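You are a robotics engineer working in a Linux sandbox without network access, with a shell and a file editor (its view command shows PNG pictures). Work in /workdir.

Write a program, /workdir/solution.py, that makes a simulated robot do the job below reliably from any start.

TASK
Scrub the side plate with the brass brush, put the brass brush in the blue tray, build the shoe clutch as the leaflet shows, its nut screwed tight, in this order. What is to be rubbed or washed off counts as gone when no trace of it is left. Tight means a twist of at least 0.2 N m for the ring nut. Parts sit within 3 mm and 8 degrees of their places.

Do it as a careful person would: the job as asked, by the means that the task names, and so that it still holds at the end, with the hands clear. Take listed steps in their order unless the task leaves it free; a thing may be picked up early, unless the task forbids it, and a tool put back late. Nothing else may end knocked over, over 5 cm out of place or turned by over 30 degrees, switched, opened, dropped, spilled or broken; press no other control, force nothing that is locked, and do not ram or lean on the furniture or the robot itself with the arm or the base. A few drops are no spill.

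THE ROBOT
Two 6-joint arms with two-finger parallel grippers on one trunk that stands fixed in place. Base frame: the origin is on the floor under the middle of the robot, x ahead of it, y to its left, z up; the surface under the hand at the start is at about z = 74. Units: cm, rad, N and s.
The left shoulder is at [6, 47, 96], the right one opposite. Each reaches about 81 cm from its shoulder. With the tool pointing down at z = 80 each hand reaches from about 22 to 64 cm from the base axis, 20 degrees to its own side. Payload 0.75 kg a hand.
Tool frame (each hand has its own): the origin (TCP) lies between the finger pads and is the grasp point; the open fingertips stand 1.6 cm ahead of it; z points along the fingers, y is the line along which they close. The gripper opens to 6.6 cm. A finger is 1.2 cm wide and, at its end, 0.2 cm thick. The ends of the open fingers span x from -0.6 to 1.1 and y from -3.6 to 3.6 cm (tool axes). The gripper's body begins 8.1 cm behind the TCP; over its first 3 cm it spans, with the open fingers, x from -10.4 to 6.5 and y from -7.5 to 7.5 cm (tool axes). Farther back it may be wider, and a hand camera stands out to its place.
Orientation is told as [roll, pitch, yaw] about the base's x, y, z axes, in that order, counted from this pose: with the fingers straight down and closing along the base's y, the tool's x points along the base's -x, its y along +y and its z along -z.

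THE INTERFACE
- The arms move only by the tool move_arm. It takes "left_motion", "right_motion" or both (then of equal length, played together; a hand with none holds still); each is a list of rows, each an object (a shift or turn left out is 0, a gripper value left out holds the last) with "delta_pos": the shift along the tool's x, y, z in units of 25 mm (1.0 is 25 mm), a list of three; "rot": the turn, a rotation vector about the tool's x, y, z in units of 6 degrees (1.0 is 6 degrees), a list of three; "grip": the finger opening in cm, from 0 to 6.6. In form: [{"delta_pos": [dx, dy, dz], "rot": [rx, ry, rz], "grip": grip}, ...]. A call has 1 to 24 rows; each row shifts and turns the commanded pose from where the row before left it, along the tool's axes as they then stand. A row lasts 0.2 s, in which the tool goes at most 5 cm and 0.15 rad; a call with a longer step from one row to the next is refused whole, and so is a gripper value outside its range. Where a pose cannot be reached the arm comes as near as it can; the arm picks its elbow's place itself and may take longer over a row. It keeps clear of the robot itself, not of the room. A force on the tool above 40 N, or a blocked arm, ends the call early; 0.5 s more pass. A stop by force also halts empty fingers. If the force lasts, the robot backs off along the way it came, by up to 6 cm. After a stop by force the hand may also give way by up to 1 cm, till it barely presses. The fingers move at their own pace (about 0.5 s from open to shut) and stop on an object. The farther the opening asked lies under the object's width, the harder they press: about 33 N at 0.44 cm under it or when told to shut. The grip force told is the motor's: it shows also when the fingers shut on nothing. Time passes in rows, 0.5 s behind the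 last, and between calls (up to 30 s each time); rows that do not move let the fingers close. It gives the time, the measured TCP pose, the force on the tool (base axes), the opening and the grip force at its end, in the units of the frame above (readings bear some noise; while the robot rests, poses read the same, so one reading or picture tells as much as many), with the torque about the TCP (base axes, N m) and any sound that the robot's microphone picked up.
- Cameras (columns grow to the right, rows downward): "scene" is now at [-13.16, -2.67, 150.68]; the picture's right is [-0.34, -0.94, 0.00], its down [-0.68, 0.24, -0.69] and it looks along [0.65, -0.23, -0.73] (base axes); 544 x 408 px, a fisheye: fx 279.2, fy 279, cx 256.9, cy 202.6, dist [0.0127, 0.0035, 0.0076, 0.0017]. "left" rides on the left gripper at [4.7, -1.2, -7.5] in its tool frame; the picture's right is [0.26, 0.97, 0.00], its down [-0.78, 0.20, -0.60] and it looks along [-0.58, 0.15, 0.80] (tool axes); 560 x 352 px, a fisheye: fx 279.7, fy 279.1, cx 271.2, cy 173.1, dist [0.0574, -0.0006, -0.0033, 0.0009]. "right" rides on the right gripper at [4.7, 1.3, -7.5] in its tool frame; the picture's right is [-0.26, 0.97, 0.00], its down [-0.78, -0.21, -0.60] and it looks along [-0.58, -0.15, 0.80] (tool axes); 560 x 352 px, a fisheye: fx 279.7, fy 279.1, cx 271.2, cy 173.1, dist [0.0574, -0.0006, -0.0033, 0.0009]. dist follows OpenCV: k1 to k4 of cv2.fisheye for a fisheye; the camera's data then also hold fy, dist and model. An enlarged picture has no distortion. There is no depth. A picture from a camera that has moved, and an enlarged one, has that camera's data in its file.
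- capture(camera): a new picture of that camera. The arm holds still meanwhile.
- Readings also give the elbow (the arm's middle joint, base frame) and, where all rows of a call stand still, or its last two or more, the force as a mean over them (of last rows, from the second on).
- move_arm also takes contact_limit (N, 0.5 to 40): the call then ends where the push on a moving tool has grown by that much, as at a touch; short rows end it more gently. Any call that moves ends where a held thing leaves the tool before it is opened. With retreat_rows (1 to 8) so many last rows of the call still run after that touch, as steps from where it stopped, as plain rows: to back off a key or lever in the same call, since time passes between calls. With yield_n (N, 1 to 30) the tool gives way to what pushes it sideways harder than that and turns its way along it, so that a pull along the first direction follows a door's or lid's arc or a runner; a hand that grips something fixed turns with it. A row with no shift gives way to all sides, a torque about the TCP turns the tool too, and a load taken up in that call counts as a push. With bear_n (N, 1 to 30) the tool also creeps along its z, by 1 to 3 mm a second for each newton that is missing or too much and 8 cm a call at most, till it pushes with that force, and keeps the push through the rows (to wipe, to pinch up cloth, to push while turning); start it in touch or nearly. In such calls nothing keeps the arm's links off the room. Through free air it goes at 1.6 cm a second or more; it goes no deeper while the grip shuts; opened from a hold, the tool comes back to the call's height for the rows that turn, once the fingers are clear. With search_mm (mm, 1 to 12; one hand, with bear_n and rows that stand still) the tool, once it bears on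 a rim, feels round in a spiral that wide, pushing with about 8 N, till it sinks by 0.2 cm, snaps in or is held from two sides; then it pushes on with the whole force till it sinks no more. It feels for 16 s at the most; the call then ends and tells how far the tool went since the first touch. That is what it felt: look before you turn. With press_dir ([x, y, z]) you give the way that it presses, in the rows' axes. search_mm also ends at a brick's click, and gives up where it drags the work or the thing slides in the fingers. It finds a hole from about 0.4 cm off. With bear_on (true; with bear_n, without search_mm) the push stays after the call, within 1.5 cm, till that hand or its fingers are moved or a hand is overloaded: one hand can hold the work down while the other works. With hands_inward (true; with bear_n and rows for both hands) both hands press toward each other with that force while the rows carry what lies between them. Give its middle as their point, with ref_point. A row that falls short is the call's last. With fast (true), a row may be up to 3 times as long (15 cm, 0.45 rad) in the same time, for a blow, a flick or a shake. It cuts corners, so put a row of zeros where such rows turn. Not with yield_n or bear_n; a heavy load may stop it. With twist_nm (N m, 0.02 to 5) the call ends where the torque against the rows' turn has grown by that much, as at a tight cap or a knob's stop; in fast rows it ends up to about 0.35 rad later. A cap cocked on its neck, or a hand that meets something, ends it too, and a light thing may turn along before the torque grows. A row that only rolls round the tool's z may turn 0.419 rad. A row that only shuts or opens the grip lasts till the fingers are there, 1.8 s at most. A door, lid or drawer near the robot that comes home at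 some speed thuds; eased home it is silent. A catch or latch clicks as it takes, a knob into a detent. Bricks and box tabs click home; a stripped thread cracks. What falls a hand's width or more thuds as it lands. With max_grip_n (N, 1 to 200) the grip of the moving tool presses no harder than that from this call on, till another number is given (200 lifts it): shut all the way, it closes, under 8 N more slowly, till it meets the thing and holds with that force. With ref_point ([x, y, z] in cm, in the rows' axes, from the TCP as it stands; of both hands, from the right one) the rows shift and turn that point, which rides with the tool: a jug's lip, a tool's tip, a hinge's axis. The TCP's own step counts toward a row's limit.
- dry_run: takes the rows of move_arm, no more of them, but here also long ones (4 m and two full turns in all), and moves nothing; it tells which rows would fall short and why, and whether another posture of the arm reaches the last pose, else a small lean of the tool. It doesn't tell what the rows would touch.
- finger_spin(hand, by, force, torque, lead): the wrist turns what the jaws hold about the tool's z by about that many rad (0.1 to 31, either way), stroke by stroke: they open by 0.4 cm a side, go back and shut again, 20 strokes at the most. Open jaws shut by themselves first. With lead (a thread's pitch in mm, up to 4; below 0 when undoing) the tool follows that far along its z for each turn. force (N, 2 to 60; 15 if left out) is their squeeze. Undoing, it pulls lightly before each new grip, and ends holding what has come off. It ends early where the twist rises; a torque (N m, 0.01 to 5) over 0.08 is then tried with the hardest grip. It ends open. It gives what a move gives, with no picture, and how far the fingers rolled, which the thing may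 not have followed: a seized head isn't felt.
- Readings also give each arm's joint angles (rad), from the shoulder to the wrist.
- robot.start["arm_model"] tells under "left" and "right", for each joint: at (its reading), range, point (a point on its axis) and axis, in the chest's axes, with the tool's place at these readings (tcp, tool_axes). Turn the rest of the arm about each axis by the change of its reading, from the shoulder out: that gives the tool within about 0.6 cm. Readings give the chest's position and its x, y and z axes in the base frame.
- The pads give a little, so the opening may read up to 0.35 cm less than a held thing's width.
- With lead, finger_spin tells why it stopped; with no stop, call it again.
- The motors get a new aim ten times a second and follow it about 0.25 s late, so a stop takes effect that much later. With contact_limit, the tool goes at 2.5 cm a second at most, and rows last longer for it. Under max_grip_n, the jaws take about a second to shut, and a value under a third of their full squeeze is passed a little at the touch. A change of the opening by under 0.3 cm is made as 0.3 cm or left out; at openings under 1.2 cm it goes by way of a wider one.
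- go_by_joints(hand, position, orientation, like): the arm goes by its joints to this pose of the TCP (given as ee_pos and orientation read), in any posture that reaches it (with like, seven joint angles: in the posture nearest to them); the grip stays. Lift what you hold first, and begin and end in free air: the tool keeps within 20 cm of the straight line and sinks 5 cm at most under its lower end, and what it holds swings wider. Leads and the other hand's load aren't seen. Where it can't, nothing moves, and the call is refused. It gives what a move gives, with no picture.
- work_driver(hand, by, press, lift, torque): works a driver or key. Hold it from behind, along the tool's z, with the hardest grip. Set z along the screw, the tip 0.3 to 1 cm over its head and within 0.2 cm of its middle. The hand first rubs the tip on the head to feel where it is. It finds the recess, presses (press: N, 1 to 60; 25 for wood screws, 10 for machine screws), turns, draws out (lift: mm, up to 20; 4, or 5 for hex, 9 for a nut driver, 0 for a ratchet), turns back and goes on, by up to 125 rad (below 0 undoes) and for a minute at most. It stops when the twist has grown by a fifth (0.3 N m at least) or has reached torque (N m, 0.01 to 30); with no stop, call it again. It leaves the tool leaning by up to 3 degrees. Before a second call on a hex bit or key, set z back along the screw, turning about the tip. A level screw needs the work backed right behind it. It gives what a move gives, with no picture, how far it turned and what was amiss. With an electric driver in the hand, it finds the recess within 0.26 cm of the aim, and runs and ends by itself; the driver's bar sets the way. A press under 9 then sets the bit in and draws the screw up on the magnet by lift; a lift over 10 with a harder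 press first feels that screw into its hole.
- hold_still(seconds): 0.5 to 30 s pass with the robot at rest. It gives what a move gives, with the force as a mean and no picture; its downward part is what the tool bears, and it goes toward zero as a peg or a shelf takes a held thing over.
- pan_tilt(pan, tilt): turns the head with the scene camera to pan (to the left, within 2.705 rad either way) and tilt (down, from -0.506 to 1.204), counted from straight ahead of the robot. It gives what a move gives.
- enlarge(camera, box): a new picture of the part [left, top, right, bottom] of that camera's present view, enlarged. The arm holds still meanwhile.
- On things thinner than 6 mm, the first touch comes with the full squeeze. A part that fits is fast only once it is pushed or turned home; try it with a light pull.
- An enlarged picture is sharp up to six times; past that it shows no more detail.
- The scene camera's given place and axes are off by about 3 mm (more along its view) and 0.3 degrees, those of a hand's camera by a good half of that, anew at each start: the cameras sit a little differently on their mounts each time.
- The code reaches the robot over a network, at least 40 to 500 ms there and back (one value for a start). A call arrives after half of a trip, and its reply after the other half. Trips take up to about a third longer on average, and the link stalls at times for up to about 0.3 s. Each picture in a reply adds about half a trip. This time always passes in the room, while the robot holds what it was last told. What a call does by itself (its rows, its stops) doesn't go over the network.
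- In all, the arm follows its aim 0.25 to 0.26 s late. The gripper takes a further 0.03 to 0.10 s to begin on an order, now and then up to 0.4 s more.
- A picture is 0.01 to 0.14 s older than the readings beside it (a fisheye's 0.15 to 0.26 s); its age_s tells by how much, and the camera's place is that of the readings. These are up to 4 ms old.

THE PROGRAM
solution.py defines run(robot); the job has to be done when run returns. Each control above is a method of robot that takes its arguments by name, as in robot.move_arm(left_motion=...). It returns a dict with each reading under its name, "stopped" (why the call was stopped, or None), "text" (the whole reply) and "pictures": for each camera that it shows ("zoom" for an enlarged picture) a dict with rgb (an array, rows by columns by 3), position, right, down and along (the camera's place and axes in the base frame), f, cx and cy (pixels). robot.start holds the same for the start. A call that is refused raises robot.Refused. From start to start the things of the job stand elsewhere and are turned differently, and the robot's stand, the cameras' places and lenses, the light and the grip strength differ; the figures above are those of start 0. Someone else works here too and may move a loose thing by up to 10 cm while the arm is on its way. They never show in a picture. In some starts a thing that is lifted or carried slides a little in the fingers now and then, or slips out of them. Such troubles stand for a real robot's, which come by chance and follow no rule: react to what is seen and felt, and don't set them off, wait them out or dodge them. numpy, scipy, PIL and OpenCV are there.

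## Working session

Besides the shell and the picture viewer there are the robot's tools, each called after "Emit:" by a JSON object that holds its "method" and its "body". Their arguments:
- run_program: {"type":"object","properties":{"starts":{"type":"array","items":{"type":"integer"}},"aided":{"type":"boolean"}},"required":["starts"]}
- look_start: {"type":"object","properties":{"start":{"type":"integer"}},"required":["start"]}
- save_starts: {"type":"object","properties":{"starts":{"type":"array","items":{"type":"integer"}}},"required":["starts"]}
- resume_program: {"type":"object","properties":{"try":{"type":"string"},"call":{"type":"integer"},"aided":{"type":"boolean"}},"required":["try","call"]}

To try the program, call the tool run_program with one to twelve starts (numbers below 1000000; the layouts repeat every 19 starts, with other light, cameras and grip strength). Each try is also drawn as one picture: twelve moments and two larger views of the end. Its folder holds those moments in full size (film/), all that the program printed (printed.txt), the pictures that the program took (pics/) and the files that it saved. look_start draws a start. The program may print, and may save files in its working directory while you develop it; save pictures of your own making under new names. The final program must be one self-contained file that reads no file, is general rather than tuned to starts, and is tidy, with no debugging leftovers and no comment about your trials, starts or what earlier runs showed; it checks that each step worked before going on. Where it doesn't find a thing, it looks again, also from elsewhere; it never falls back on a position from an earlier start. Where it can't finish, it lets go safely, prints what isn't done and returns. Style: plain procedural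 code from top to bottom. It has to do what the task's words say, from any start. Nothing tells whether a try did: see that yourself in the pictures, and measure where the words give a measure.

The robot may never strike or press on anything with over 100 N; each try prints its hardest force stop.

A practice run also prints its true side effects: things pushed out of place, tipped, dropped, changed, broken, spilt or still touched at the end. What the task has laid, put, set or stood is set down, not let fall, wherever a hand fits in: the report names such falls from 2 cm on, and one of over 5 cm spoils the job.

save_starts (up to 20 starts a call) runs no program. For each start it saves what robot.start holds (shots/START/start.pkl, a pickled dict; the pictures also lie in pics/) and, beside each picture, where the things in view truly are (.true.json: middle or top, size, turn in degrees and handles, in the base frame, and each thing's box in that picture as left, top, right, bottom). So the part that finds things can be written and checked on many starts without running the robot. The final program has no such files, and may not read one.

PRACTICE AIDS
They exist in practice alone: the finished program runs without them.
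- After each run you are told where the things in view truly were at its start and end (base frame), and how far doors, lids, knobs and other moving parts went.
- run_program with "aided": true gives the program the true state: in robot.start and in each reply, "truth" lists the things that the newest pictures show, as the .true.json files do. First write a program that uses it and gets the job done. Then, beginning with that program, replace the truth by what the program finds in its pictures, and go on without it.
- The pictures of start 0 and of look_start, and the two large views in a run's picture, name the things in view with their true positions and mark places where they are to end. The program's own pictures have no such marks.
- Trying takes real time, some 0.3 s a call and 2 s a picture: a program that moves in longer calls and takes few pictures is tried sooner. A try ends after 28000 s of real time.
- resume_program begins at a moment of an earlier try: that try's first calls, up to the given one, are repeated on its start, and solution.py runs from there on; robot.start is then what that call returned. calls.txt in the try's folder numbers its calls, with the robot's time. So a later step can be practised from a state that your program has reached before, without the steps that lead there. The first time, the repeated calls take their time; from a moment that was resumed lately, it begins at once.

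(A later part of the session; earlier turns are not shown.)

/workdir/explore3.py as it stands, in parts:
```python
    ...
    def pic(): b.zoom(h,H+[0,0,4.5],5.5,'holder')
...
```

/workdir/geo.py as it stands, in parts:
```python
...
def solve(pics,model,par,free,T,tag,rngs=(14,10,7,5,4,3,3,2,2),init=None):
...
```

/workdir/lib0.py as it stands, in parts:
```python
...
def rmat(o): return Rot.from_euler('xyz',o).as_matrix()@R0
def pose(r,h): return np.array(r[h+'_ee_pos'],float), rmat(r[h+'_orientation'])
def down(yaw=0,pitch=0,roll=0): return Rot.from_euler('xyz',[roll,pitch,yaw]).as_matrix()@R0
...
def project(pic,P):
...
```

View /workdir/v/a.png

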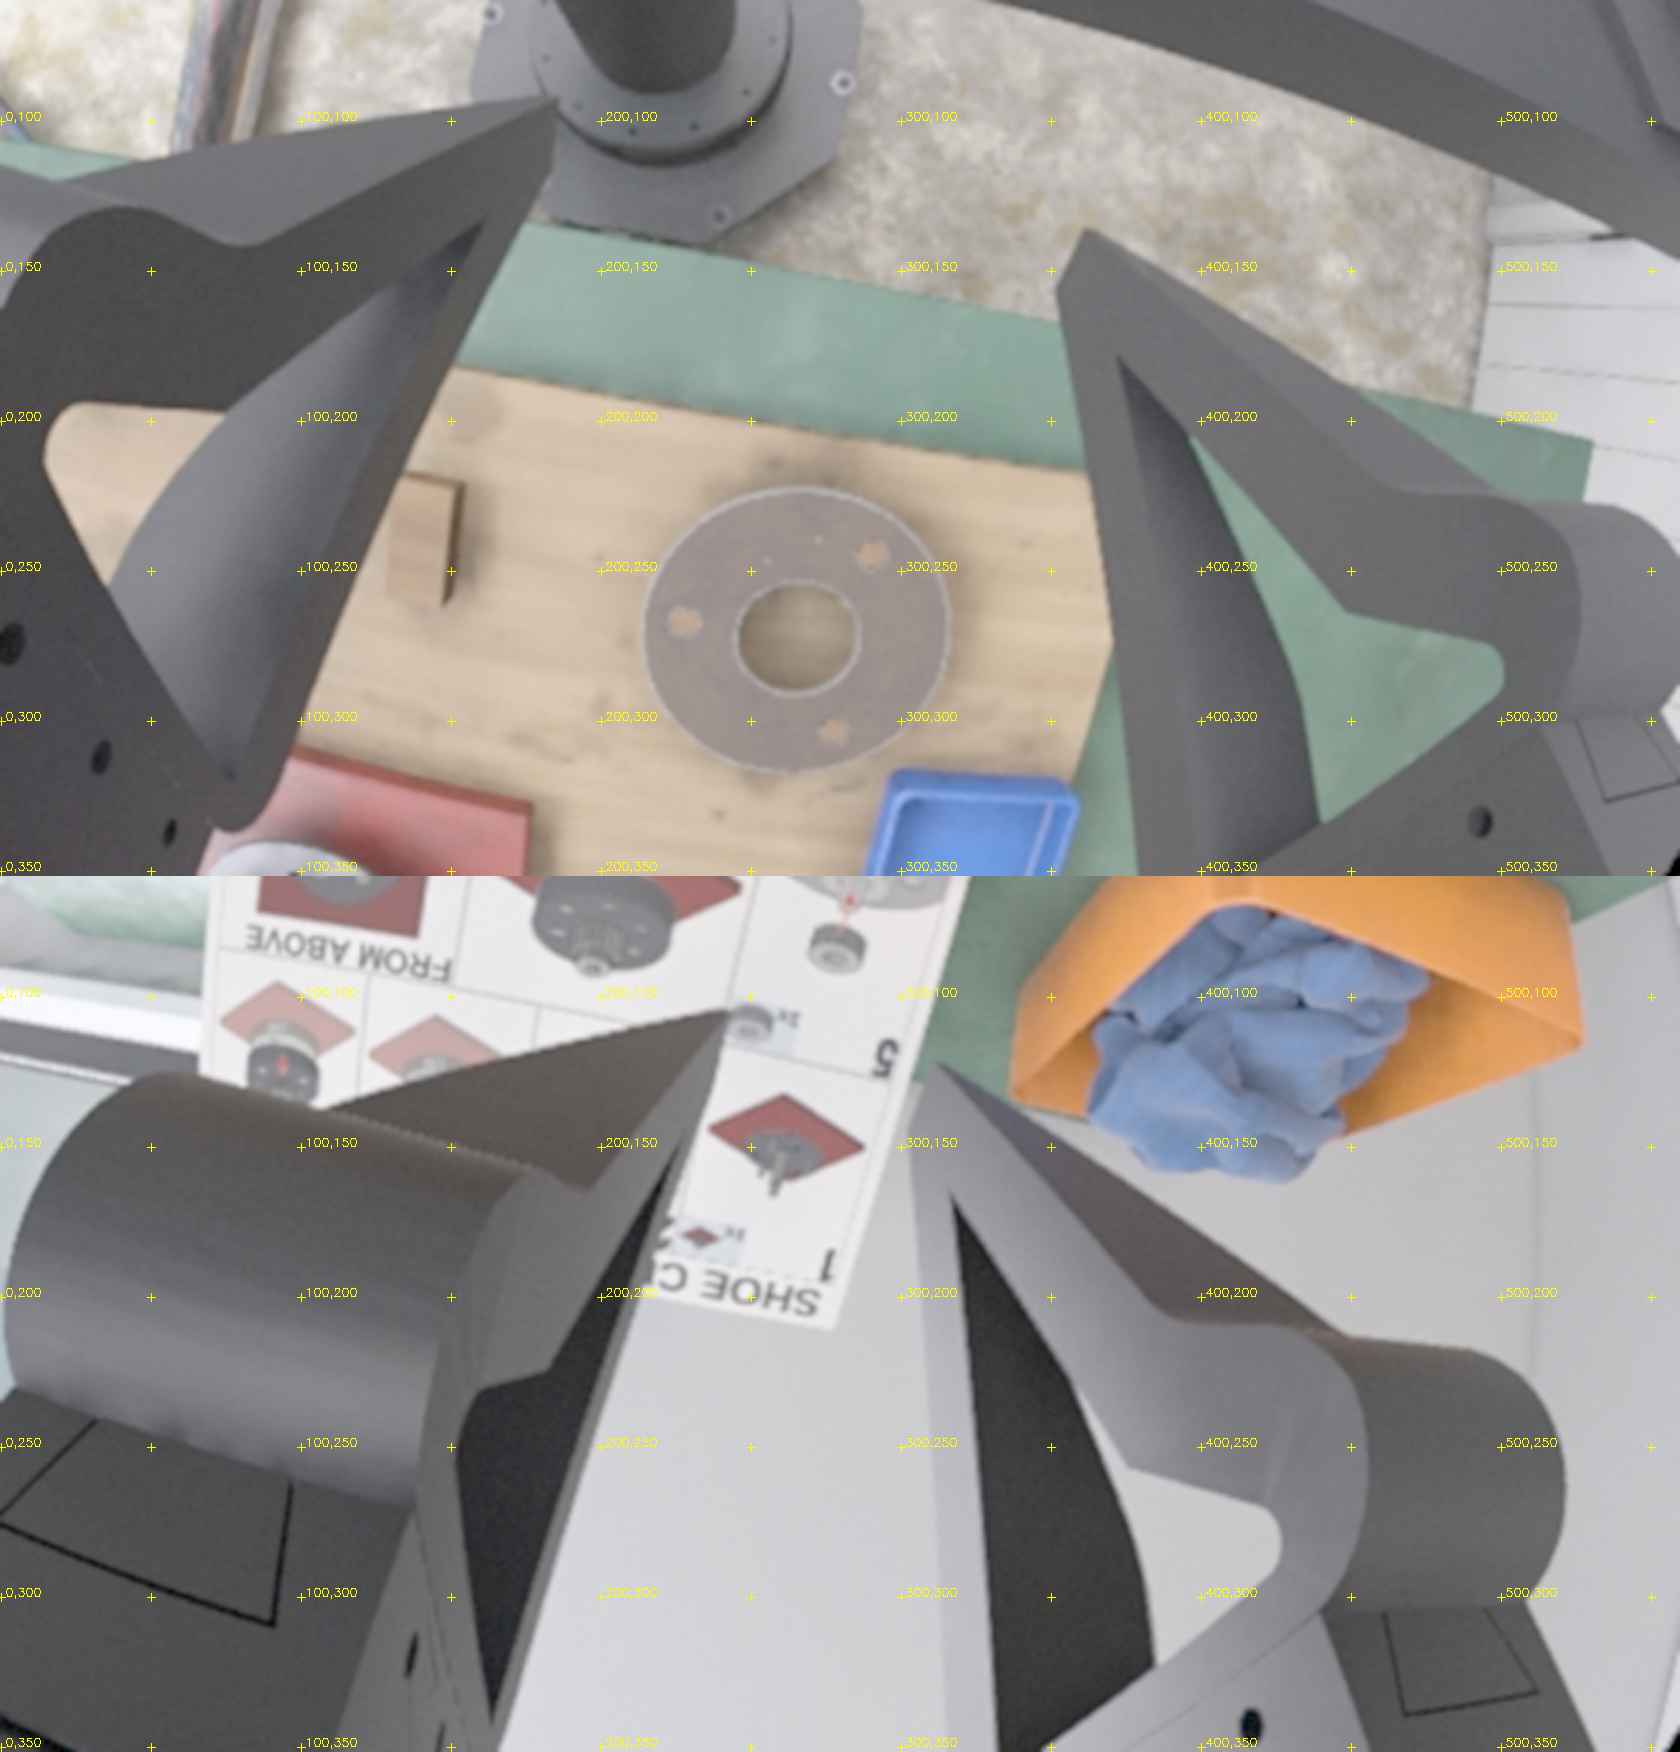

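```bash
cd /workdir; cat > t.py <<'EOF'
from lib0 import *
from scipy.optimize import least_squares
L=pickle.load(open('runs/005_start2/log.pkl','rb'))
def toolcam(l):
    p,R=pose(l['r'],'left'); pic=l['pic']; c=dict(pic); c.update(position=R.T@(pic['position']-p),right=R.T@pic['right'],down=R.T@pic['down'],along=R.T@pic['along']); return c
c=toolcam(L[2]); print(c['position'])
V={'A':[(556,99),(1083,231),(727,1012),(930,1062)],'B':[(552,172),(1057,290),(712,1075),(910,1122)],'C':[(489,215),(1118,352),(675,1150),(950,1190)],'D':[(240,245),(1400,489),(585,1190),(1175,1320)],'D2':[(60,180),(1500,500),(325,1108),(1350,1335)],'knob':[(110,207),(1510,497),(530,1175),(1290,1328)],'knob2':[None,(1620,506),(165,1073),(1470,1350)],'E':[(265,815),None,None,None],'Em':[(375,520),(1112,640),None,(940,1560)]}
for k,obs in V.items():
    def res(x):
        o=[]
        for j,uv in enumerate(obs):
            if uv is None: continue
            g=(6.61,2.49)[j//2]; s=(-1,1)[j%2]
            u=np.array([(uv[0]-1)/3,(uv[1]-1-876*(j//2))/3+60])
            o+=list(project(c,[x[0],s*(g/2+x[1]),x[2]])-u)
        if k in('E','Em'): o.append(x[1]*100)
        return o
    s=least_squares(res,[0,0,0]); print(k,s.x.round(2),np.abs(s.fun).max().round(1))
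EOF
python3 t.py
```

```text
[ 4.63751798 -1.26597141 -7.56422127]
A [0.65 0.03 1.62] 1.2
B [-0.23  0.02  1.56] 1.7
C [-0.01  0.23 -0.21] 4.7
D [ 1.89  0.56 -3.99] 1.9
D2 [ 1.88  2.19 -3.76] 4.0
knob [ 2.5   0.71 -4.71] 4.4
knob2 [ 2.38  2.77 -4.37] 2.6
E [-0.81 -0.   -6.06] 0.0
Em [-1.11  0.02 -3.58] 13.9
```

```bash
mkdir -p /workdir/src; cd /workdir; cat > src/a_base.py <<'EOF'
"""Scrub the side plate, put the brush in its tray and build the shoe clutch.

Parts are found by fitting the edges of their shapes to enlarged pictures. The hand cameras also
tell where the soft arms truly are, so every grasp and every fit is steered by sight.
Lengths are in cm; poses are 4 x 4 matrices in the base frame unless their name says otherwise.
"""
import itertools

import cv2
import numpy as np
from scipy.spatial.transform import Rotation

TABLE_Z = 74.0
BOARD_Z = TABLE_Z + 1.2
HANDS = ("left", "right")
UP = np.array([0.0, 0.0, 1.0])
TOOL_DOWN = np.diag([-1.0, 1.0, -1.0])
rad = np.radians
norm = np.linalg.norm


class Failed(Exception):
    """A step did not work; the message tells what was seen or felt."""


# ---------------------------------------------------------------- geometry

def turn(vector):
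    return cv2.Rodrigues(np.asarray(vector, float))[0]


def turn_vector(matrix):
    return Rotation.from_matrix(matrix[:3, :3]).as_rotvec()


def rot_x(angle):
    return turn([angle, 0, 0])


def rot_y(angle):
    return turn([0, angle, 0])


def rot_z(angle):
    return turn([0, 0, angle])


def frame(position=(0, 0, 0), axes=np.eye(3)):
    pose = np.eye(4)
    pose[:3, :3], pose[:3, 3] = axes, position
    return pose


def inverse(pose):
    return frame(-pose[:3, :3].T @ pose[:3, 3], pose[:3, :3].T)


def apply(pose, points):
    return np.asarray(points, float) @ pose[:3, :3].T + pose[:3, 3]


def shifted(pose, shift):
    return frame(pose[:3, 3] + shift, pose[:3, :3])


def turned_about(pose, point, vector):
    rotation = turn(vector)
    return frame(point + rotation @ (pose[:3, 3] - point), rotation @ pose[:3, :3])


def yaw_of(pose):
    return np.arctan2(pose[1, 0], pose[0, 0])


def lean_of(pose):
    return np.arccos(np.clip(pose[2, 2], -1, 1))


def wrap(angle, period=2 * np.pi):
    return (angle + period / 2) % period - period / 2


def unit(vector):
    return vector / max(norm(vector), 1e-9)


def polar(radius, degrees, z=0.0):
    return np.array([radius * np.cos(rad(degrees)), radius * np.sin(rad(degrees)), z])


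def turn_between(a, b):
    """The shortest rotation vector that takes the unit vector a to b."""
    axis = np.cross(a, b)
    return unit(axis) * np.arctan2(norm(axis), a @ b)


EOF
cat > src/b_shapes.py <<'EOF'
# ---------------------------------------------------------------- the shapes of the things
# An edge is a table of points with their tangents. A solid is an upright ring sector
# (x, y, inner radius, outer radius, first angle, last angle, bottom, top) or a box (low, high).

def arc(centre, radius, first=0, last=360, step=0.2):
    count = max(10, int(radius * rad(last - first) / step))
    a = rad(first + (last - first) * (np.arange(count) + 0.5) / count)
    ring = np.c_[np.cos(a), np.sin(a), 0 * a]
    return np.c_[np.asarray(centre) + radius * ring, np.cross(UP, ring)]


def line(start, end, step=0.2):
    start, end = np.asarray(start, float), np.asarray(end, float)
    count = max(2, int(norm(end - start) / step))
    along = (np.arange(count)[:, None] + 0.5) / count
    return np.c_[start + along * (end - start), np.tile(unit(end - start), (count, 1))]


def rectangle(x0, x1, y0, y1, z, step=0.4):
    corners = [(x0, y0, z), (x1, y0, z), (x1, y1, z), (x0, y1, z)]
    return np.vstack([line(corners[i - 1], corners[i], step) for i in range(4)])


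def rod(centre, radius, bottom, top):
    return (centre[0], centre[1], 0.0, radius, -180, 180, bottom, top)


def shape(name, edges, middle, radius, rings=(), boxes=(), rods=(), period=None):
    """rods are solids whose outlines count as edges; period is the turn that looks the same."""
    return dict(name=name, edges=np.vstack(edges), middle=np.array(middle, float), radius=radius,
                rings=list(rings) + list(rods), boxes=list(boxes), rods=list(rods), period=period)


PIN_CIRCLE, PIN_TOP, DISC_TOP, SHAFT_TOP = 3.5, 5.6, 3.3, 9.8
SHOE_HEIGHT, NUT_HEIGHT, DRUM_HEIGHT = 1.5, 1.2, 4.8
O = np.zeros(3)


def holder_shape():
    edges = [rectangle(-6.94, 6.94, -6.94, 6.94, 1.34, 0.7), arc(DISC_TOP * UP, 4.89, step=0.3),
             arc(3.0 * UP, 4.89, step=0.6), arc(3.4 * UP, 1.29), arc(8.04 * UP, 0.84),
             arc(SHAFT_TOP * UP, 0.5)]
    rods = [rod(O, 0.843, 3.4, 8.0), rod(O, 0.585, 8.2, 9.7)]
    for place in (0, 120, 240):
        for angle, radius, top, tip, bevel in ((0, 0.393, PIN_TOP, 0.267, 0.2), (72, 0.288, 4.6, 0.192, 0.15)):
            foot = polar(PIN_CIRCLE, place + angle)
            edges += [arc(foot + top * UP, tip), arc(foot + DISC_TOP * UP, radius)]
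            rods.append(rod(foot, radius, DISC_TOP, top - bevel))
    return shape("holder", edges, (0, 0, 4), 8.0, [rod(O, 4.89, 3.0, DISC_TOP), rod(O, 1.8, 1.4, 3.0)],
                 [((-6.94, -6.94, 0), (6.94, 6.94, 1.34))], rods)


def shoe_shape():
    top, inner, outer = SHOE_HEIGHT, 2.443, 4.602
    edges = [arc(1.4 * UP, 4.895, 8, 88), arc(0.1 * UP, 4.895, 8, 88, 0.4), arc(O, outer, -15, 8, 0.4)]
    for z in (0, top):
        edges += [arc(z * UP, inner, -15, 90, 0.15), arc(polar(PIN_CIRCLE, 0, z), 0.424, step=0.13),
                  arc(polar(PIN_CIRCLE, 72, z), 0.345, step=0.13)]
        edges += [line(polar(inner, a, z), polar(outer, a, z), 0.15) for a in (-15.08, 90)]
    edges += [arc(top * UP, outer, -15, 90)]
    edges += [line(polar(r, a), polar(r, a, top), 0.15) for r in (inner, outer) for a in (-15.08, 90)]
    return shape("shoe", edges, polar(3.3, 38, top / 2), 3.8,
                 [(0, 0, inner, outer, -15.08, 90, 0, top), (0, 0, 4.5, 4.895, 8, 88, 0.1, 1.4)])


def plate_shape():
    edges = [arc(0.2 * UP, 4.8, step=0.25), arc(O, 4.8, step=0.5), arc(0.2 * UP, 1.87, step=0.15), arc(O, 1.87, step=0.3)]
    edges += [arc(polar(PIN_CIRCLE, a, 0.2), 0.43, step=0.1) for a in (0, 120, 240)]
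    return shape("plate", edges, (0, 0, 0.1), 5.0, [(0, 0, 1.87, 4.8, -180, 180, 0, 0.2)], period=rad(120))


def drum_shape():
    edges = [arc(2.69 * UP, 5.4, step=0.3), arc(O, 5.4, step=0.3), arc(DRUM_HEIGHT * UP, 0.864, step=0.1)]
    return shape("drum", edges, (0, 0, 2.8), 6.0, rods=[rod(O, 5.4, 0, 2.69), rod(O, 2.0, 2.69, DRUM_HEIGHT)], period=0)


def nut_shape():
    edges = [arc(z * UP, r, step=0.1) for z in (0, NUT_HEIGHT) for r in (1.405, 0.631)]
    return shape("nut", edges, (0, 0, NUT_HEIGHT / 2), 1.9, rods=[rod(O, 1.405, 0, NUT_HEIGHT)], period=0)


HOLDER, SHOE, PLATE, DRUM, NUT = holder_shape(), shoe_shape(), plate_shape(), drum_shape(), nut_shape()


def clearance(thing, points):
    """The distance of points (in the thing's own frame) from its surface; below zero inside."""
    x, y, z = points[..., 0], points[..., 1], points[..., 2]
    nearest = np.full(x.shape, np.inf)
    for cx, cy, inner, outer, first, last, bottom, top in thing["rings"]:
        r = np.hypot(x - cx, y - cy)
        gap = np.maximum(r - outer, np.maximum(bottom - z, z - top))
        if inner:
            gap = np.maximum(gap, inner - r)
        if last - first < 360:
            beyond = np.abs(wrap(np.arctan2(y - cy, x - cx) - rad(first + last) / 2)) - rad(last - first) / 2
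            gap = np.maximum(gap, r * np.sin(np.minimum(beyond, np.pi / 2)))
        nearest = np.minimum(nearest, gap)
    for low, high in thing["boxes"]:
        nearest = np.minimum(nearest, np.maximum(low - points, points - high).max(-1))
    return nearest


EOF
cat > src/c_vision.py <<'EOF'
# ---------------------------------------------------------------- fitting shapes to pictures

def camera_pose(picture):
    return frame(picture["position"], np.c_[picture["right"], picture["down"], picture["along"]])


def seen_from(picture, pose):
    """The same picture with its camera put at another pose."""
    return dict(picture, position=pose[:3, 3], right=pose[:3, 0], down=pose[:3, 1], along=pose[:3, 2])


def project(picture, points):
    d = np.asarray(points, float) - picture["position"]
    x, y, z = d @ picture["right"], d @ picture["down"], d @ picture["along"]
    if picture.get("model") == "fisheye":
        r = np.maximum(np.hypot(x, y), 1e-9)
        t = np.arctan2(r, z)
        scale = t * np.polyval(np.r_[picture["dist"][::-1], 1], t * t) / r
    else:
        scale = 1 / np.maximum(z, 0.5)
    return np.stack([picture["cx"] + picture["f"] * x * scale,
                     picture["cy"] + picture.get("fy", picture["f"]) * y * scale], -1)


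def on_plane(picture, pixel, z):
    """The point at height z that a pixel of an enlarged picture shows."""
    ray = camera_pose(picture)[:3, :3] @ [pixel[0] - picture["cx"], pixel[1] - picture["cy"], picture["f"]]
    return picture["position"] + ray * (z - picture["position"][2]) / ray[2]


def sample(image, pixels):
    pixels = pixels.astype(np.float32)
    return cv2.remap(image, pixels[..., 0], pixels[..., 1], cv2.INTER_LINEAR, borderMode=cv2.BORDER_REPLICATE)


def smooth(picture, sigma=1.0):
    key = ("smooth", sigma)
    if key not in picture:
        picture[key] = cv2.GaussianBlur(16 * np.sqrt(picture["rgb"].astype(np.float32) + 4), (0, 0), sigma)
    return picture[key]


def edge_maps(picture, blur):
    """For eight directions, how clearly an edge runs near each pixel (0 to 1)."""
    key = ("edges", blur)
    if key not in picture:
        image = smooth(picture, 1.2)
        gx, gy = cv2.Sobel(image, -1, 1, 0) / 8, cv2.Sobel(image, -1, 0, 1) / 8
        xx, xy, yy = (gx * gx).sum(2), (gx * gy).sum(2), (gy * gy).sum(2)
        maps = []
        for a in np.arange(8, dtype=np.float32) * np.float32(np.pi / 8):
            c, s = np.cos(a), np.sin(a)
            across = np.maximum(c * c * xx + 2 * c * s * xy + s * s * yy, 0)
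            g = np.maximum(np.sqrt(across) - 1.5 * np.sqrt(np.maximum(xx + yy - across, 0)) - 0.4, 0)
            maps.append(cv2.GaussianBlur(g / (g + 2.5), (0, 0), blur))
        picture[key] = np.array(maps)
    return picture[key]


RAY_STEPS = np.r_[0.06, 0.11, 0.18, np.arange(0.28, 2, 0.15), np.arange(2.1, 11, 0.3)]


def in_sight(picture, points, things):
    """Which points the camera sees, past the things (shape, pose) and the picture's own mask."""
    pixels = project(picture, points)
    height, width = picture["rgb"].shape[:2]
    seen = (pixels > 3).all(1) & (pixels < [width - 4, height - 4]).all(1)
    if "mask" in picture:
        seen[seen] = picture["mask"][pixels[seen, 1].astype(int), pixels[seen, 0].astype(int)] == 0
    for thing, pose in things:
        own, eye = apply(inverse(pose), points[seen]), apply(inverse(pose), picture["position"])
        rays = (eye - own) / norm(eye - own, axis=1)[:, None]
        path = (own[:, None] + RAY_STEPS[:, None] * rays[:, None]).astype(np.float32)
        seen[seen] = clearance(thing, path).min(1) > -0.015
    return seen


def visible_edges(picture, thing, pose, others=()):
    eye = apply(inverse(pose), picture["position"])
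    edges = [thing["edges"]]
    for x, y, _, radius, _, _, bottom, top in thing["rods"]:
        facing = np.degrees(np.arctan2(eye[1] - y, eye[0] - x))
        spread = np.degrees(np.arccos(min(1, radius / np.hypot(eye[0] - x, eye[1] - y))))
        for foot in (polar(radius, facing + side * spread) + [x, y, 0] for side in (-1, 1)):
            edges.append(line(foot + bottom * UP, foot + top * UP))
    edges = np.vstack(edges)
    return edges[in_sight(picture, apply(pose, edges[:, :3]), [(thing, pose), *others])]


def edge_pixels(picture, edges, pose):
    """Where edge points fall in the picture, and the directions across them."""
    pixels = project(picture, apply(pose, edges[:, :3]))
    along = project(picture, apply(pose, edges[:, :3] + 0.01 * edges[:, 3:])) - pixels
    return pixels, along[:, ::-1] * [-1, 1] / np.maximum(norm(along, axis=1), 1e-9)[:, None]


def best_shift(picture, thing, pose, edges, reach, stride):
    """Slide a pose across the view by up to reach pixels to where its edges match best."""
    maps = edge_maps(picture, max(1.0, 0.8 * stride))
    pixels, across = edge_pixels(picture, edges, pose)
    bins = np.round(np.arctan2(across[:, 1], across[:, 0]) * 8 / np.pi).astype(int) % 8
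    steps = np.arange(-(reach // stride), reach // stride + 1).astype(int) * stride
    u = np.clip(np.round(pixels[:, :1]).astype(int) + steps, 0, maps.shape[2] - 1)
    v = np.clip(np.round(pixels[:, 1:]).astype(int) + steps, 0, maps.shape[1] - 1)
    votes = maps[bins[:, None, None], v[:, :, None], u[:, None, :]].mean(0)
    row, column = np.unravel_index(votes.argmax(), votes.shape)
    depth = (apply(pose, thing["middle"]) - picture["position"]) @ picture["along"]
    shift = (steps[column] * picture["right"] + steps[row] * picture["down"]) * depth / picture["f"]
    return votes.max(), shifted(pose, shift)


def nearest_edges(picture, pixels, across, reach):
    """For each point, how far across its edge the picture's edge lies, and how clear that is."""
    offsets = np.arange(-reach - 1, reach + 1.01, 0.5)
    path = pixels[:, None] + offsets[:, None] * across[:, None]
    along = across[:, None, ::-1] * [-1, 1]
    profile = sum(sample(smooth(picture), path + k * along) for k in (-2, 0, 2)) / 3
    slope = norm(profile[:, 2:] - profile[:, :-2], axis=2)
    before, here, after, offsets = slope[:, :-2], slope[:, 1:-1], slope[:, 2:], offsets[2:-2]
    merit = here / (here + 5) * ((here >= after) & (here > before)) * np.exp(-(offsets / reach) ** 2)
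    at = (np.arange(len(pixels)), merit.argmax(1))
    bend = np.minimum(before[at] - 2 * here[at] + after[at], -1e-6)
    offset = offsets[at[1]] + 0.25 * np.clip((before[at] - after[at]) / bend, -1, 1)
    return offset, here[at] ** 2 / (here[at] ** 2 + 9) * (merit[at] > 0)


def refine(picture, thing, pose, others=(), reaches=(8, 6, 4, 3, 2, 2), slack=(1.0, 0.1), edges=None):
    """Pull a pose onto the picture's edges; slack is how far (cm, rad) it is expected to be off.

    Gives the pose and the share of the visible edge points that lie on an edge of the picture."""
    prior, stiffness = pose, np.repeat(1 / np.array(slack, float), 3) ** 2
    for step, reach in enumerate(reaches):
        if edges is None or step == len(reaches) // 2:
            edges = visible_edges(picture, thing, pose, others)
        if len(edges) < 20:
            return prior, 0.0
        pixels, across = edge_pixels(picture, edges, pose)
        offset, clear = nearest_edges(picture, pixels, across, reach)
        points, middle = apply(pose, edges[:, :3]), apply(pose, thing["middle"])
        pull = np.stack([((project(picture, points + 0.001 * axis) - pixels) * across).sum(1) / 0.001
                         for axis in np.eye(3)], 1)
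        jacobian = np.c_[pull, np.cross(points - middle, pull)]
        drift = np.r_[middle - apply(prior, thing["middle"]), turn_vector(pose @ inverse(prior))]
        change = np.zeros(6)
        for width in reach * np.array([0.7, 0.4, 0.3, 0.25, 0.25]):
            weight = 0.3 * clear / (1 + ((offset - jacobian @ change) / width) ** 2) ** 2
            change = np.linalg.solve(jacobian.T @ (weight[:, None] * jacobian) + np.diag(stiffness),
                                     jacobian.T @ (weight * offset) - stiffness * drift)
        pose = shifted(turned_about(pose, middle, change[3:]), change[:3])
    return pose, float(np.mean(clear * np.exp(-((offset - jacobian @ change) / 1.2) ** 2)))


def fit(picture, thing, guesses, reach, others=(), slack=(1.0, 0.1), keep=3):
    """The best fit of a shape near any of the guessed poses, up to reach cm across the view."""
    scale = picture["f"] / norm(apply(guesses[0], thing["middle"]) - picture["position"])
    stride = int(np.clip(reach * scale / 12, 2, 5))
    rough = []
    for guess in guesses:
        edges = visible_edges(picture, dict(thing, edges=thing["edges"][::2]), guess, others)
        if len(edges) >= 20:
            rough.append(best_shift(picture, thing, guess, edges, reach * scale, stride))
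    rough.sort(key=lambda found: -found[0])
    fine = [refine(picture, thing, pose, others, (3 * stride, 2 * stride, 6, 4, 3, 2, 2), slack)
            for _, pose in rough[:keep]]
    return max(fine, key=lambda found: found[1], default=(guesses[0], 0.0))


EOF
cat > dev.py <<'EOF'
import glob,pickle,sys,time
for f in sorted(glob.glob('/workdir/src/[a-y]_*.py')): exec(compile(open(f).read(),f,'exec'))
def overlay(pic,items,k=1.5,others=()):
    im=cv2.resize(np.ascontiguousarray(pic['rgb']),None,fx=k,fy=k,interpolation=cv2.INTER_CUBIC)
    for j,(thing,pose) in enumerate(items):
        E=visible_edges(pic,thing,pose,[x for i,x in enumerate(items) if i!=j]+list(others))
        for u in project(pic,apply(pose,E[:,:3])): cv2.circle(im,(int((u[0]+.5)*k*8-4),int((u[1]+.5)*k*8-4)),8,[(0,255,0),(255,255,0),(0,255,255),(255,0,255)][j%4],-1,cv2.LINE_AA,3)
    return im
def sheet(ims,out='/workdir/v/a.png',cols=3,size=560):
    ims=[cv2.resize(im,(size,int(size*im.shape[0]/im.shape[1])),interpolation=cv2.INTER_AREA) for im in ims]
    h=max(i.shape[0] for i in ims); W=np.zeros((h*((len(ims)+cols-1)//cols),size*cols,3),np.uint8)
    for j,im in enumerate(ims): W[j//cols*h:j//cols*h+im.shape[0],j%cols*size:j%cols*size+size]=im
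    cv2.imwrite(out,W[...,::-1])
def label(im,text):
    im=np.ascontiguousarray(im).copy(); cv2.putText(im,text,(5,24),0,im.shape[1]/900,(255,255,0),2); return im
def rpose(r,h): return frame(r[h+'_ee_pos'],Rotation.from_euler('xyz',r[h+'_orientation']).as_matrix()@TOOL_DOWN)
np.set_printoptions(precision=2,suppress=True,linewidth=160)
EOF
cat > t.py <<'EOF'
from dev import *
for run,H in (('005_start2',[53.3,3,75.2]),('005_start7',[53.3,-7,75.2])):
  L=[l for l in pickle.load(open(f'runs/{run}/log.pkl','rb')) if l['tag']=='holder']
  TH=frame(H); ims=[]
  for l in L:
    pic=l['pic']; t=time.time(); h=l['cam']
    T,q=fit(pic,HOLDER,[TH],1.5); 
    C=TH@inverse(T); rp=rpose(l['r'],h); tp=C@rp
    print(f'{time.time()-t:.2f}s q={q:.2f}',rot_z(.75 if h=='left' else -.75)@(rp[:3,3]-H),'err',rot_z(.75 if h=='left' else -.75)@(tp[:3,3]-rp[:3,3]),np.degrees(turn_vector(C)))
    ims.append(overlay(pic,[(HOLDER,T)]))
sheet(ims[:3])
EOF
python3 t.py
```

```text
0.14s q=0.80 [-2.97 -0.07 10.33] err [-0.03 -0.14  0.15] [-0.3  -0.33 -1.91]
0.13s q=0.77 [-2.96 -0.06  9.99] err [-0.04 -0.14  0.14] [-0.28 -0.33 -1.9 ]
0.12s q=0.79 [-2.75 -0.04 10.04] err [-0.06 -0.13  0.14] [-0.29 -0.33 -1.94]
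0.10s q=0.79 [-2.54 -0.06  9.98] err [-0.03 -0.14  0.13] [-0.33 -0.35 -1.94]
0.10s q=0.80 [-2.33 -0.08 10.08] err [-0.04 -0.13  0.15] [-0.31 -0.35 -1.93]
0.10s q=0.79 [-2.41 -0.06  9.89] err [-0.06 -0.15  0.14] [-0.31 -0.32 -1.94]
0.10s q=0.77 [-2.63 -0.04  9.55] err [-0.03 -0.13  0.15] [-0.31 -0.33 -1.91]
0.11s q=0.75 [-2.85 -0.06  9.22] err [-0.04 -0.12  0.14] [-0.31 -0.31 -1.93]
0.10s q=0.73 [-3.12 -0.06  8.79] err [-0.03 -0.14  0.16] [-0.3  -0.3  -1.92]
0.11s q=0.71 [-3.35 -0.07  8.54] err [-0.04 -0.12  0.14] [-0.31 -0.27 -1.93]
0.11s q=0.71 [-3.57 -0.05  8.56] err [-0.02 -0.15  0.14] [-0.31 -0.29 -1.89]
0.11s q=0.72 [-3.76 -0.06  8.55] err [-0.01 -0.13  0.11] [-0.32 -0.31 -1.87]
0.11s q=0.71 [-3.68  0.07  8.81] err [-0.02 -0.14  0.14] [-0.3  -0.28 -1.89]
0.11s q=0.72 [-3.63  0.27  8.91] err [-0.02 -0.17  0.14] [-0.29 -0.29 -1.88]
0.11s q=0.72 [-3.61  0.45  8.97] err [-0.02 -0.14  0.14] [-0.29 -0.3  -1.91]
0.11s q=0.72 [-3.62  0.61  9.01] err [-0.04 -0.11  0.13] [-0.3  -0.28 -1.93]
0.11s q=0.72 [-3.59  0.62  9.05] err [-0.04 -0.11  0.14] [-0.32 -0.31 -1.91]
0.12s q=0.73 [-3.56  0.52  9.11] err [-0.03 -0.11  0.15] [-0.31 -0.3  -1.87]
0.10s q=0.73 [-3.57  0.27  9.12] err [-0.01 -0.12  0.14] [-0.32 -0.33 -1.9 ]
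0.11s q=0.74 [-3.54  0.08  9.16] err [-0.01 -0.15  0.13] [-0.31 -0.29 -1.91]
0.12s q=0.75 [-3.56 -0.14  9.19] err [-0.03 -0.13  0.14] [-0.31 -0.3  -1.88]
0.11s q=0.76 [-3.52 -0.36  9.21] err [-0.02 -0.12  0.14] [-0.31 -0.32 -1.9 ]
0.11s q=0.75 [-3.52 -0.62  9.25] err [-0.02 -0.14  0.15] [-0.32 -0.3  -1.85]
0.11s q=0.77 [-3.11  0.05  9.78] err [-0.03 -0.15  0.14] [-0.31 -0.32 -1.92]
0.11s q=0.77 [-3.13  0.03  9.77] err [-0.03 -0.14  0.14] [-0.32 -0.34 -1.92]
0.11s q=0.77 [-3.06  0.02  9.86] err [-0.03 -0.11  0.13] [-0.3  -0.32 -1.9 ]
0.12s q=0.77 [-3.14  0.07 10.09] err [-0.02 -0.14  0.16] [-0.3  -0.33 -1.91]
0.12s q=0.78 [-3.2   0.03 10.15] err [-0.03 -0.13  0.14] [-0.31 -0.31 -1.9 ]
0.12s q=0.78 [-3.2   0.04 10.1 ] err [-0.03 -0.14  0.13] [-0.32 -0.31 -1.9 ]
0.09s q=0.70 [-2.97  0.08 10.5 ] err [-0.11 -0.92  0.01] [ 2.59  2.86 -3.18]
0.08s q=0.64 [-3.35  0.16  8.92] err [-0.08 -0.88  0.01] [ 2.55  2.81 -3.32]
0.09s q=0.68 [-3.02  0.18 10.02] err [-0.06 -0.91  0.01] [ 2.61  2.86 -3.24]
0.08s q=0.67 [-3.2   0.15  9.58] err [-0.08 -0.9   0.01] [ 2.58  2.84 -3.3 ]
0.08s q=0.68 [-3.13  0.07 10.19] err [-0.09 -0.89  0.02] [ 2.59  2.85 -3.23]
0.07s q=0.68 [-3.09  0.27 10.06] err [-0.07 -0.91  0.01] [ 2.58  2.85 -3.24]
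0.08s q=0.68 [-3.25  0.12 10.19] err [-0.07 -0.89  0.01] [ 2.6   2.88 -3.23]
```

```bash
cd /workdir; ls; ls src runs; cat src/a_base.py; cat src/b_shapes.py
```

```text
dev.py
explore1.py
explore2.py
explore3.py
g
g_holder.py
g_rest.py
geo.py
lib0.py
mont.py
pics
runs
shots
solution.py
src
start0
t.py
v
runs:
002_start15
003_start15
004_start3
005_start2
005_start7

src:
a_base.py
b_shapes.py
c_vision.py
"""Scrub the side plate, put the brush in its tray and build the shoe clutch.

Parts are found by fitting the edges of their shapes to enlarged pictures. The hand cameras also
tell where the soft arms truly are, so every grasp and every fit is steered by sight.
Lengths are in cm; poses are 4 x 4 matrices in the base frame unless their name says otherwise.
"""
import itertools

import cv2
import numpy as np
from scipy.spatial.transform import Rotation

TABLE_Z = 74.0
BOARD_Z = TABLE_Z + 1.2
HANDS = ("left", "right")
UP = np.array([0.0, 0.0, 1.0])
TOOL_DOWN = np.diag([-1.0, 1.0, -1.0])
rad = np.radians
norm = np.linalg.norm


class Failed(Exception):
    """A step did not work; the message tells what was seen or felt."""


# ---------------------------------------------------------------- geometry

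def turn(vector):
    return cv2.Rodrigues(np.asarray(vector, float))[0]


def turn_vector(matrix):
    return Rotation.from_matrix(matrix[:3, :3]).as_rotvec()


def rot_x(angle):
    return turn([angle, 0, 0])


def rot_y(angle):
    return turn([0, angle, 0])


def rot_z(angle):
    return turn([0, 0, angle])


def frame(position=(0, 0, 0), axes=np.eye(3)):
    pose = np.eye(4)
    pose[:3, :3], pose[:3, 3] = axes, position
    return pose


def inverse(pose):
    return frame(-pose[:3, :3].T @ pose[:3, 3], pose[:3, :3].T)


def apply(pose, points):
    return np.asarray(points, float) @ pose[:3, :3].T + pose[:3, 3]


def shifted(pose, shift):
    return frame(pose[:3, 3] + shift, pose[:3, :3])


def turned_about(pose, point, vector):
    rotation = turn(vector)
    return frame(point + rotation @ (pose[:3, 3] - point), rotation @ pose[:3, :3])


def yaw_of(pose):
    return np.arctan2(pose[1, 0], pose[0, 0])


def lean_of(pose):
    return np.arccos(np.clip(pose[2, 2], -1, 1))


def wrap(angle, period=2 * np.pi):
    return (angle + period / 2) % period - period / 2


def unit(vector):
    return vector / max(norm(vector), 1e-9)


def polar(radius, degrees, z=0.0):
    return np.array([radius * np.cos(rad(degrees)), radius * np.sin(rad(degrees)), z])


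def turn_between(a, b):
    """The shortest rotation vector that takes the unit vector a to b."""
    axis = np.cross(a, b)
    return unit(axis) * np.arctan2(norm(axis), a @ b)


# ---------------------------------------------------------------- the shapes of the things
# An edge is a table of points with their tangents. A solid is an upright ring sector
# (x, y, inner radius, outer radius, first angle, last angle, bottom, top) or a box (low, high).

def arc(centre, radius, first=0, last=360, step=0.2):
    count = max(10, int(radius * rad(last - first) / step))
    a = rad(first + (last - first) * (np.arange(count) + 0.5) / count)
    ring = np.c_[np.cos(a), np.sin(a), 0 * a]
    return np.c_[np.asarray(centre) + radius * ring, np.cross(UP, ring)]


def line(start, end, step=0.2):
    start, end = np.asarray(start, float), np.asarray(end, float)
    count = max(2, int(norm(end - start) / step))
    along = (np.arange(count)[:, None] + 0.5) / count
    return np.c_[start + along * (end - start), np.tile(unit(end - start), (count, 1))]


def rectangle(x0, x1, y0, y1, z, step=0.4):
    corners = [(x0, y0, z), (x1, y0, z), (x1, y1, z), (x0, y1, z)]
    return np.vstack([line(corners[i - 1], corners[i], step) for i in range(4)])


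def rod(centre, radius, bottom, top):
    return (centre[0], centre[1], 0.0, radius, -180, 180, bottom, top)


def shape(name, edges, middle, radius, rings=(), boxes=(), rods=(), period=None):
    """rods are solids whose outlines count as edges; period is the turn that looks the same."""
    return dict(name=name, edges=np.vstack(edges), middle=np.array(middle, float), radius=radius,
                rings=list(rings) + list(rods), boxes=list(boxes), rods=list(rods), period=period)


PIN_CIRCLE, PIN_TOP, DISC_TOP, SHAFT_TOP = 3.5, 5.6, 3.3, 9.8
SHOE_HEIGHT, NUT_HEIGHT, DRUM_HEIGHT = 1.5, 1.2, 4.8
O = np.zeros(3)


def holder_shape():
    edges = [rectangle(-6.94, 6.94, -6.94, 6.94, 1.34, 0.7), arc(DISC_TOP * UP, 4.89, step=0.3),
             arc(3.0 * UP, 4.89, step=0.6), arc(3.4 * UP, 1.29), arc(8.04 * UP, 0.84),
             arc(SHAFT_TOP * UP, 0.5)]
    rods = [rod(O, 0.843, 3.4, 8.0), rod(O, 0.585, 8.2, 9.7)]
    for place in (0, 120, 240):
        for angle, radius, top, tip, bevel in ((0, 0.393, PIN_TOP, 0.267, 0.2), (72, 0.288, 4.6, 0.192, 0.15)):
            foot = polar(PIN_CIRCLE, place + angle)
            edges += [arc(foot + top * UP, tip), arc(foot + DISC_TOP * UP, radius)]
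            rods.append(rod(foot, radius, DISC_TOP, top - bevel))
    return shape("holder", edges, (0, 0, 4), 8.0, [rod(O, 4.89, 3.0, DISC_TOP), rod(O, 1.8, 1.4, 3.0)],
                 [((-6.94, -6.94, 0), (6.94, 6.94, 1.34))], rods)


def shoe_shape():
    top, inner, outer = SHOE_HEIGHT, 2.443, 4.602
    edges = [arc(1.4 * UP, 4.895, 8, 88), arc(0.1 * UP, 4.895, 8, 88, 0.4), arc(O, outer, -15, 8, 0.4)]
    for z in (0, top):
        edges += [arc(z * UP, inner, -15, 90, 0.15), arc(polar(PIN_CIRCLE, 0, z), 0.424, step=0.13),
                  arc(polar(PIN_CIRCLE, 72, z), 0.345, step=0.13)]
        edges += [line(polar(inner, a, z), polar(outer, a, z), 0.15) for a in (-15.08, 90)]
    edges += [arc(top * UP, outer, -15, 90)]
    edges += [line(polar(r, a), polar(r, a, top), 0.15) for r in (inner, outer) for a in (-15.08, 90)]
    return shape("shoe", edges, polar(3.3, 38, top / 2), 3.8,
                 [(0, 0, inner, outer, -15.08, 90, 0, top), (0, 0, 4.5, 4.895, 8, 88, 0.1, 1.4)])


def plate_shape():
    edges = [arc(0.2 * UP, 4.8, step=0.25), arc(O, 4.8, step=0.5), arc(0.2 * UP, 1.87, step=0.15), arc(O, 1.87, step=0.3)]
    edges += [arc(polar(PIN_CIRCLE, a, 0.2), 0.43, step=0.1) for a in (0, 120, 240)]
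    return shape("plate", edges, (0, 0, 0.1), 5.0, [(0, 0, 1.87, 4.8, -180, 180, 0, 0.2)], period=rad(120))


def drum_shape():
    edges = [arc(2.69 * UP, 5.4, step=0.3), arc(O, 5.4, step=0.3), arc(DRUM_HEIGHT * UP, 0.864, step=0.1)]
    return shape("drum", edges, (0, 0, 2.8), 6.0, rods=[rod(O, 5.4, 0, 2.69), rod(O, 2.0, 2.69, DRUM_HEIGHT)], period=0)


def nut_shape():
    edges = [arc(z * UP, r, step=0.1) for z in (0, NUT_HEIGHT) for r in (1.405, 0.631)]
    return shape("nut", edges, (0, 0, NUT_HEIGHT / 2), 1.9, rods=[rod(O, 1.405, 0, NUT_HEIGHT)], period=0)


HOLDER, SHOE, PLATE, DRUM, NUT = holder_shape(), shoe_shape(), plate_shape(), drum_shape(), nut_shape()


def clearance(thing, points):
    """The distance of points (in the thing's own frame) from its surface; below zero inside."""
    x, y, z = points[..., 0], points[..., 1], points[..., 2]
    nearest = np.full(x.shape, np.inf)
    for cx, cy, inner, outer, first, last, bottom, top in thing["rings"]:
        r = np.hypot(x - cx, y - cy)
        gap = np.maximum(r - outer, np.maximum(bottom - z, z - top))
        if inner:
            gap = np.maximum(gap, inner - r)
        if last - first < 360:
            beyond = np.abs(wrap(np.arctan2(y - cy, x - cx) - rad(first + last) / 2)) - rad(last - first) / 2
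            gap = np.maximum(gap, r * np.sin(np.minimum(beyond, np.pi / 2)))
        nearest = np.minimum(nearest, gap)
    for low, high in thing["boxes"]:
        nearest = np.minimum(nearest, np.maximum(low - points, points - high).max(-1))
    return nearest
```

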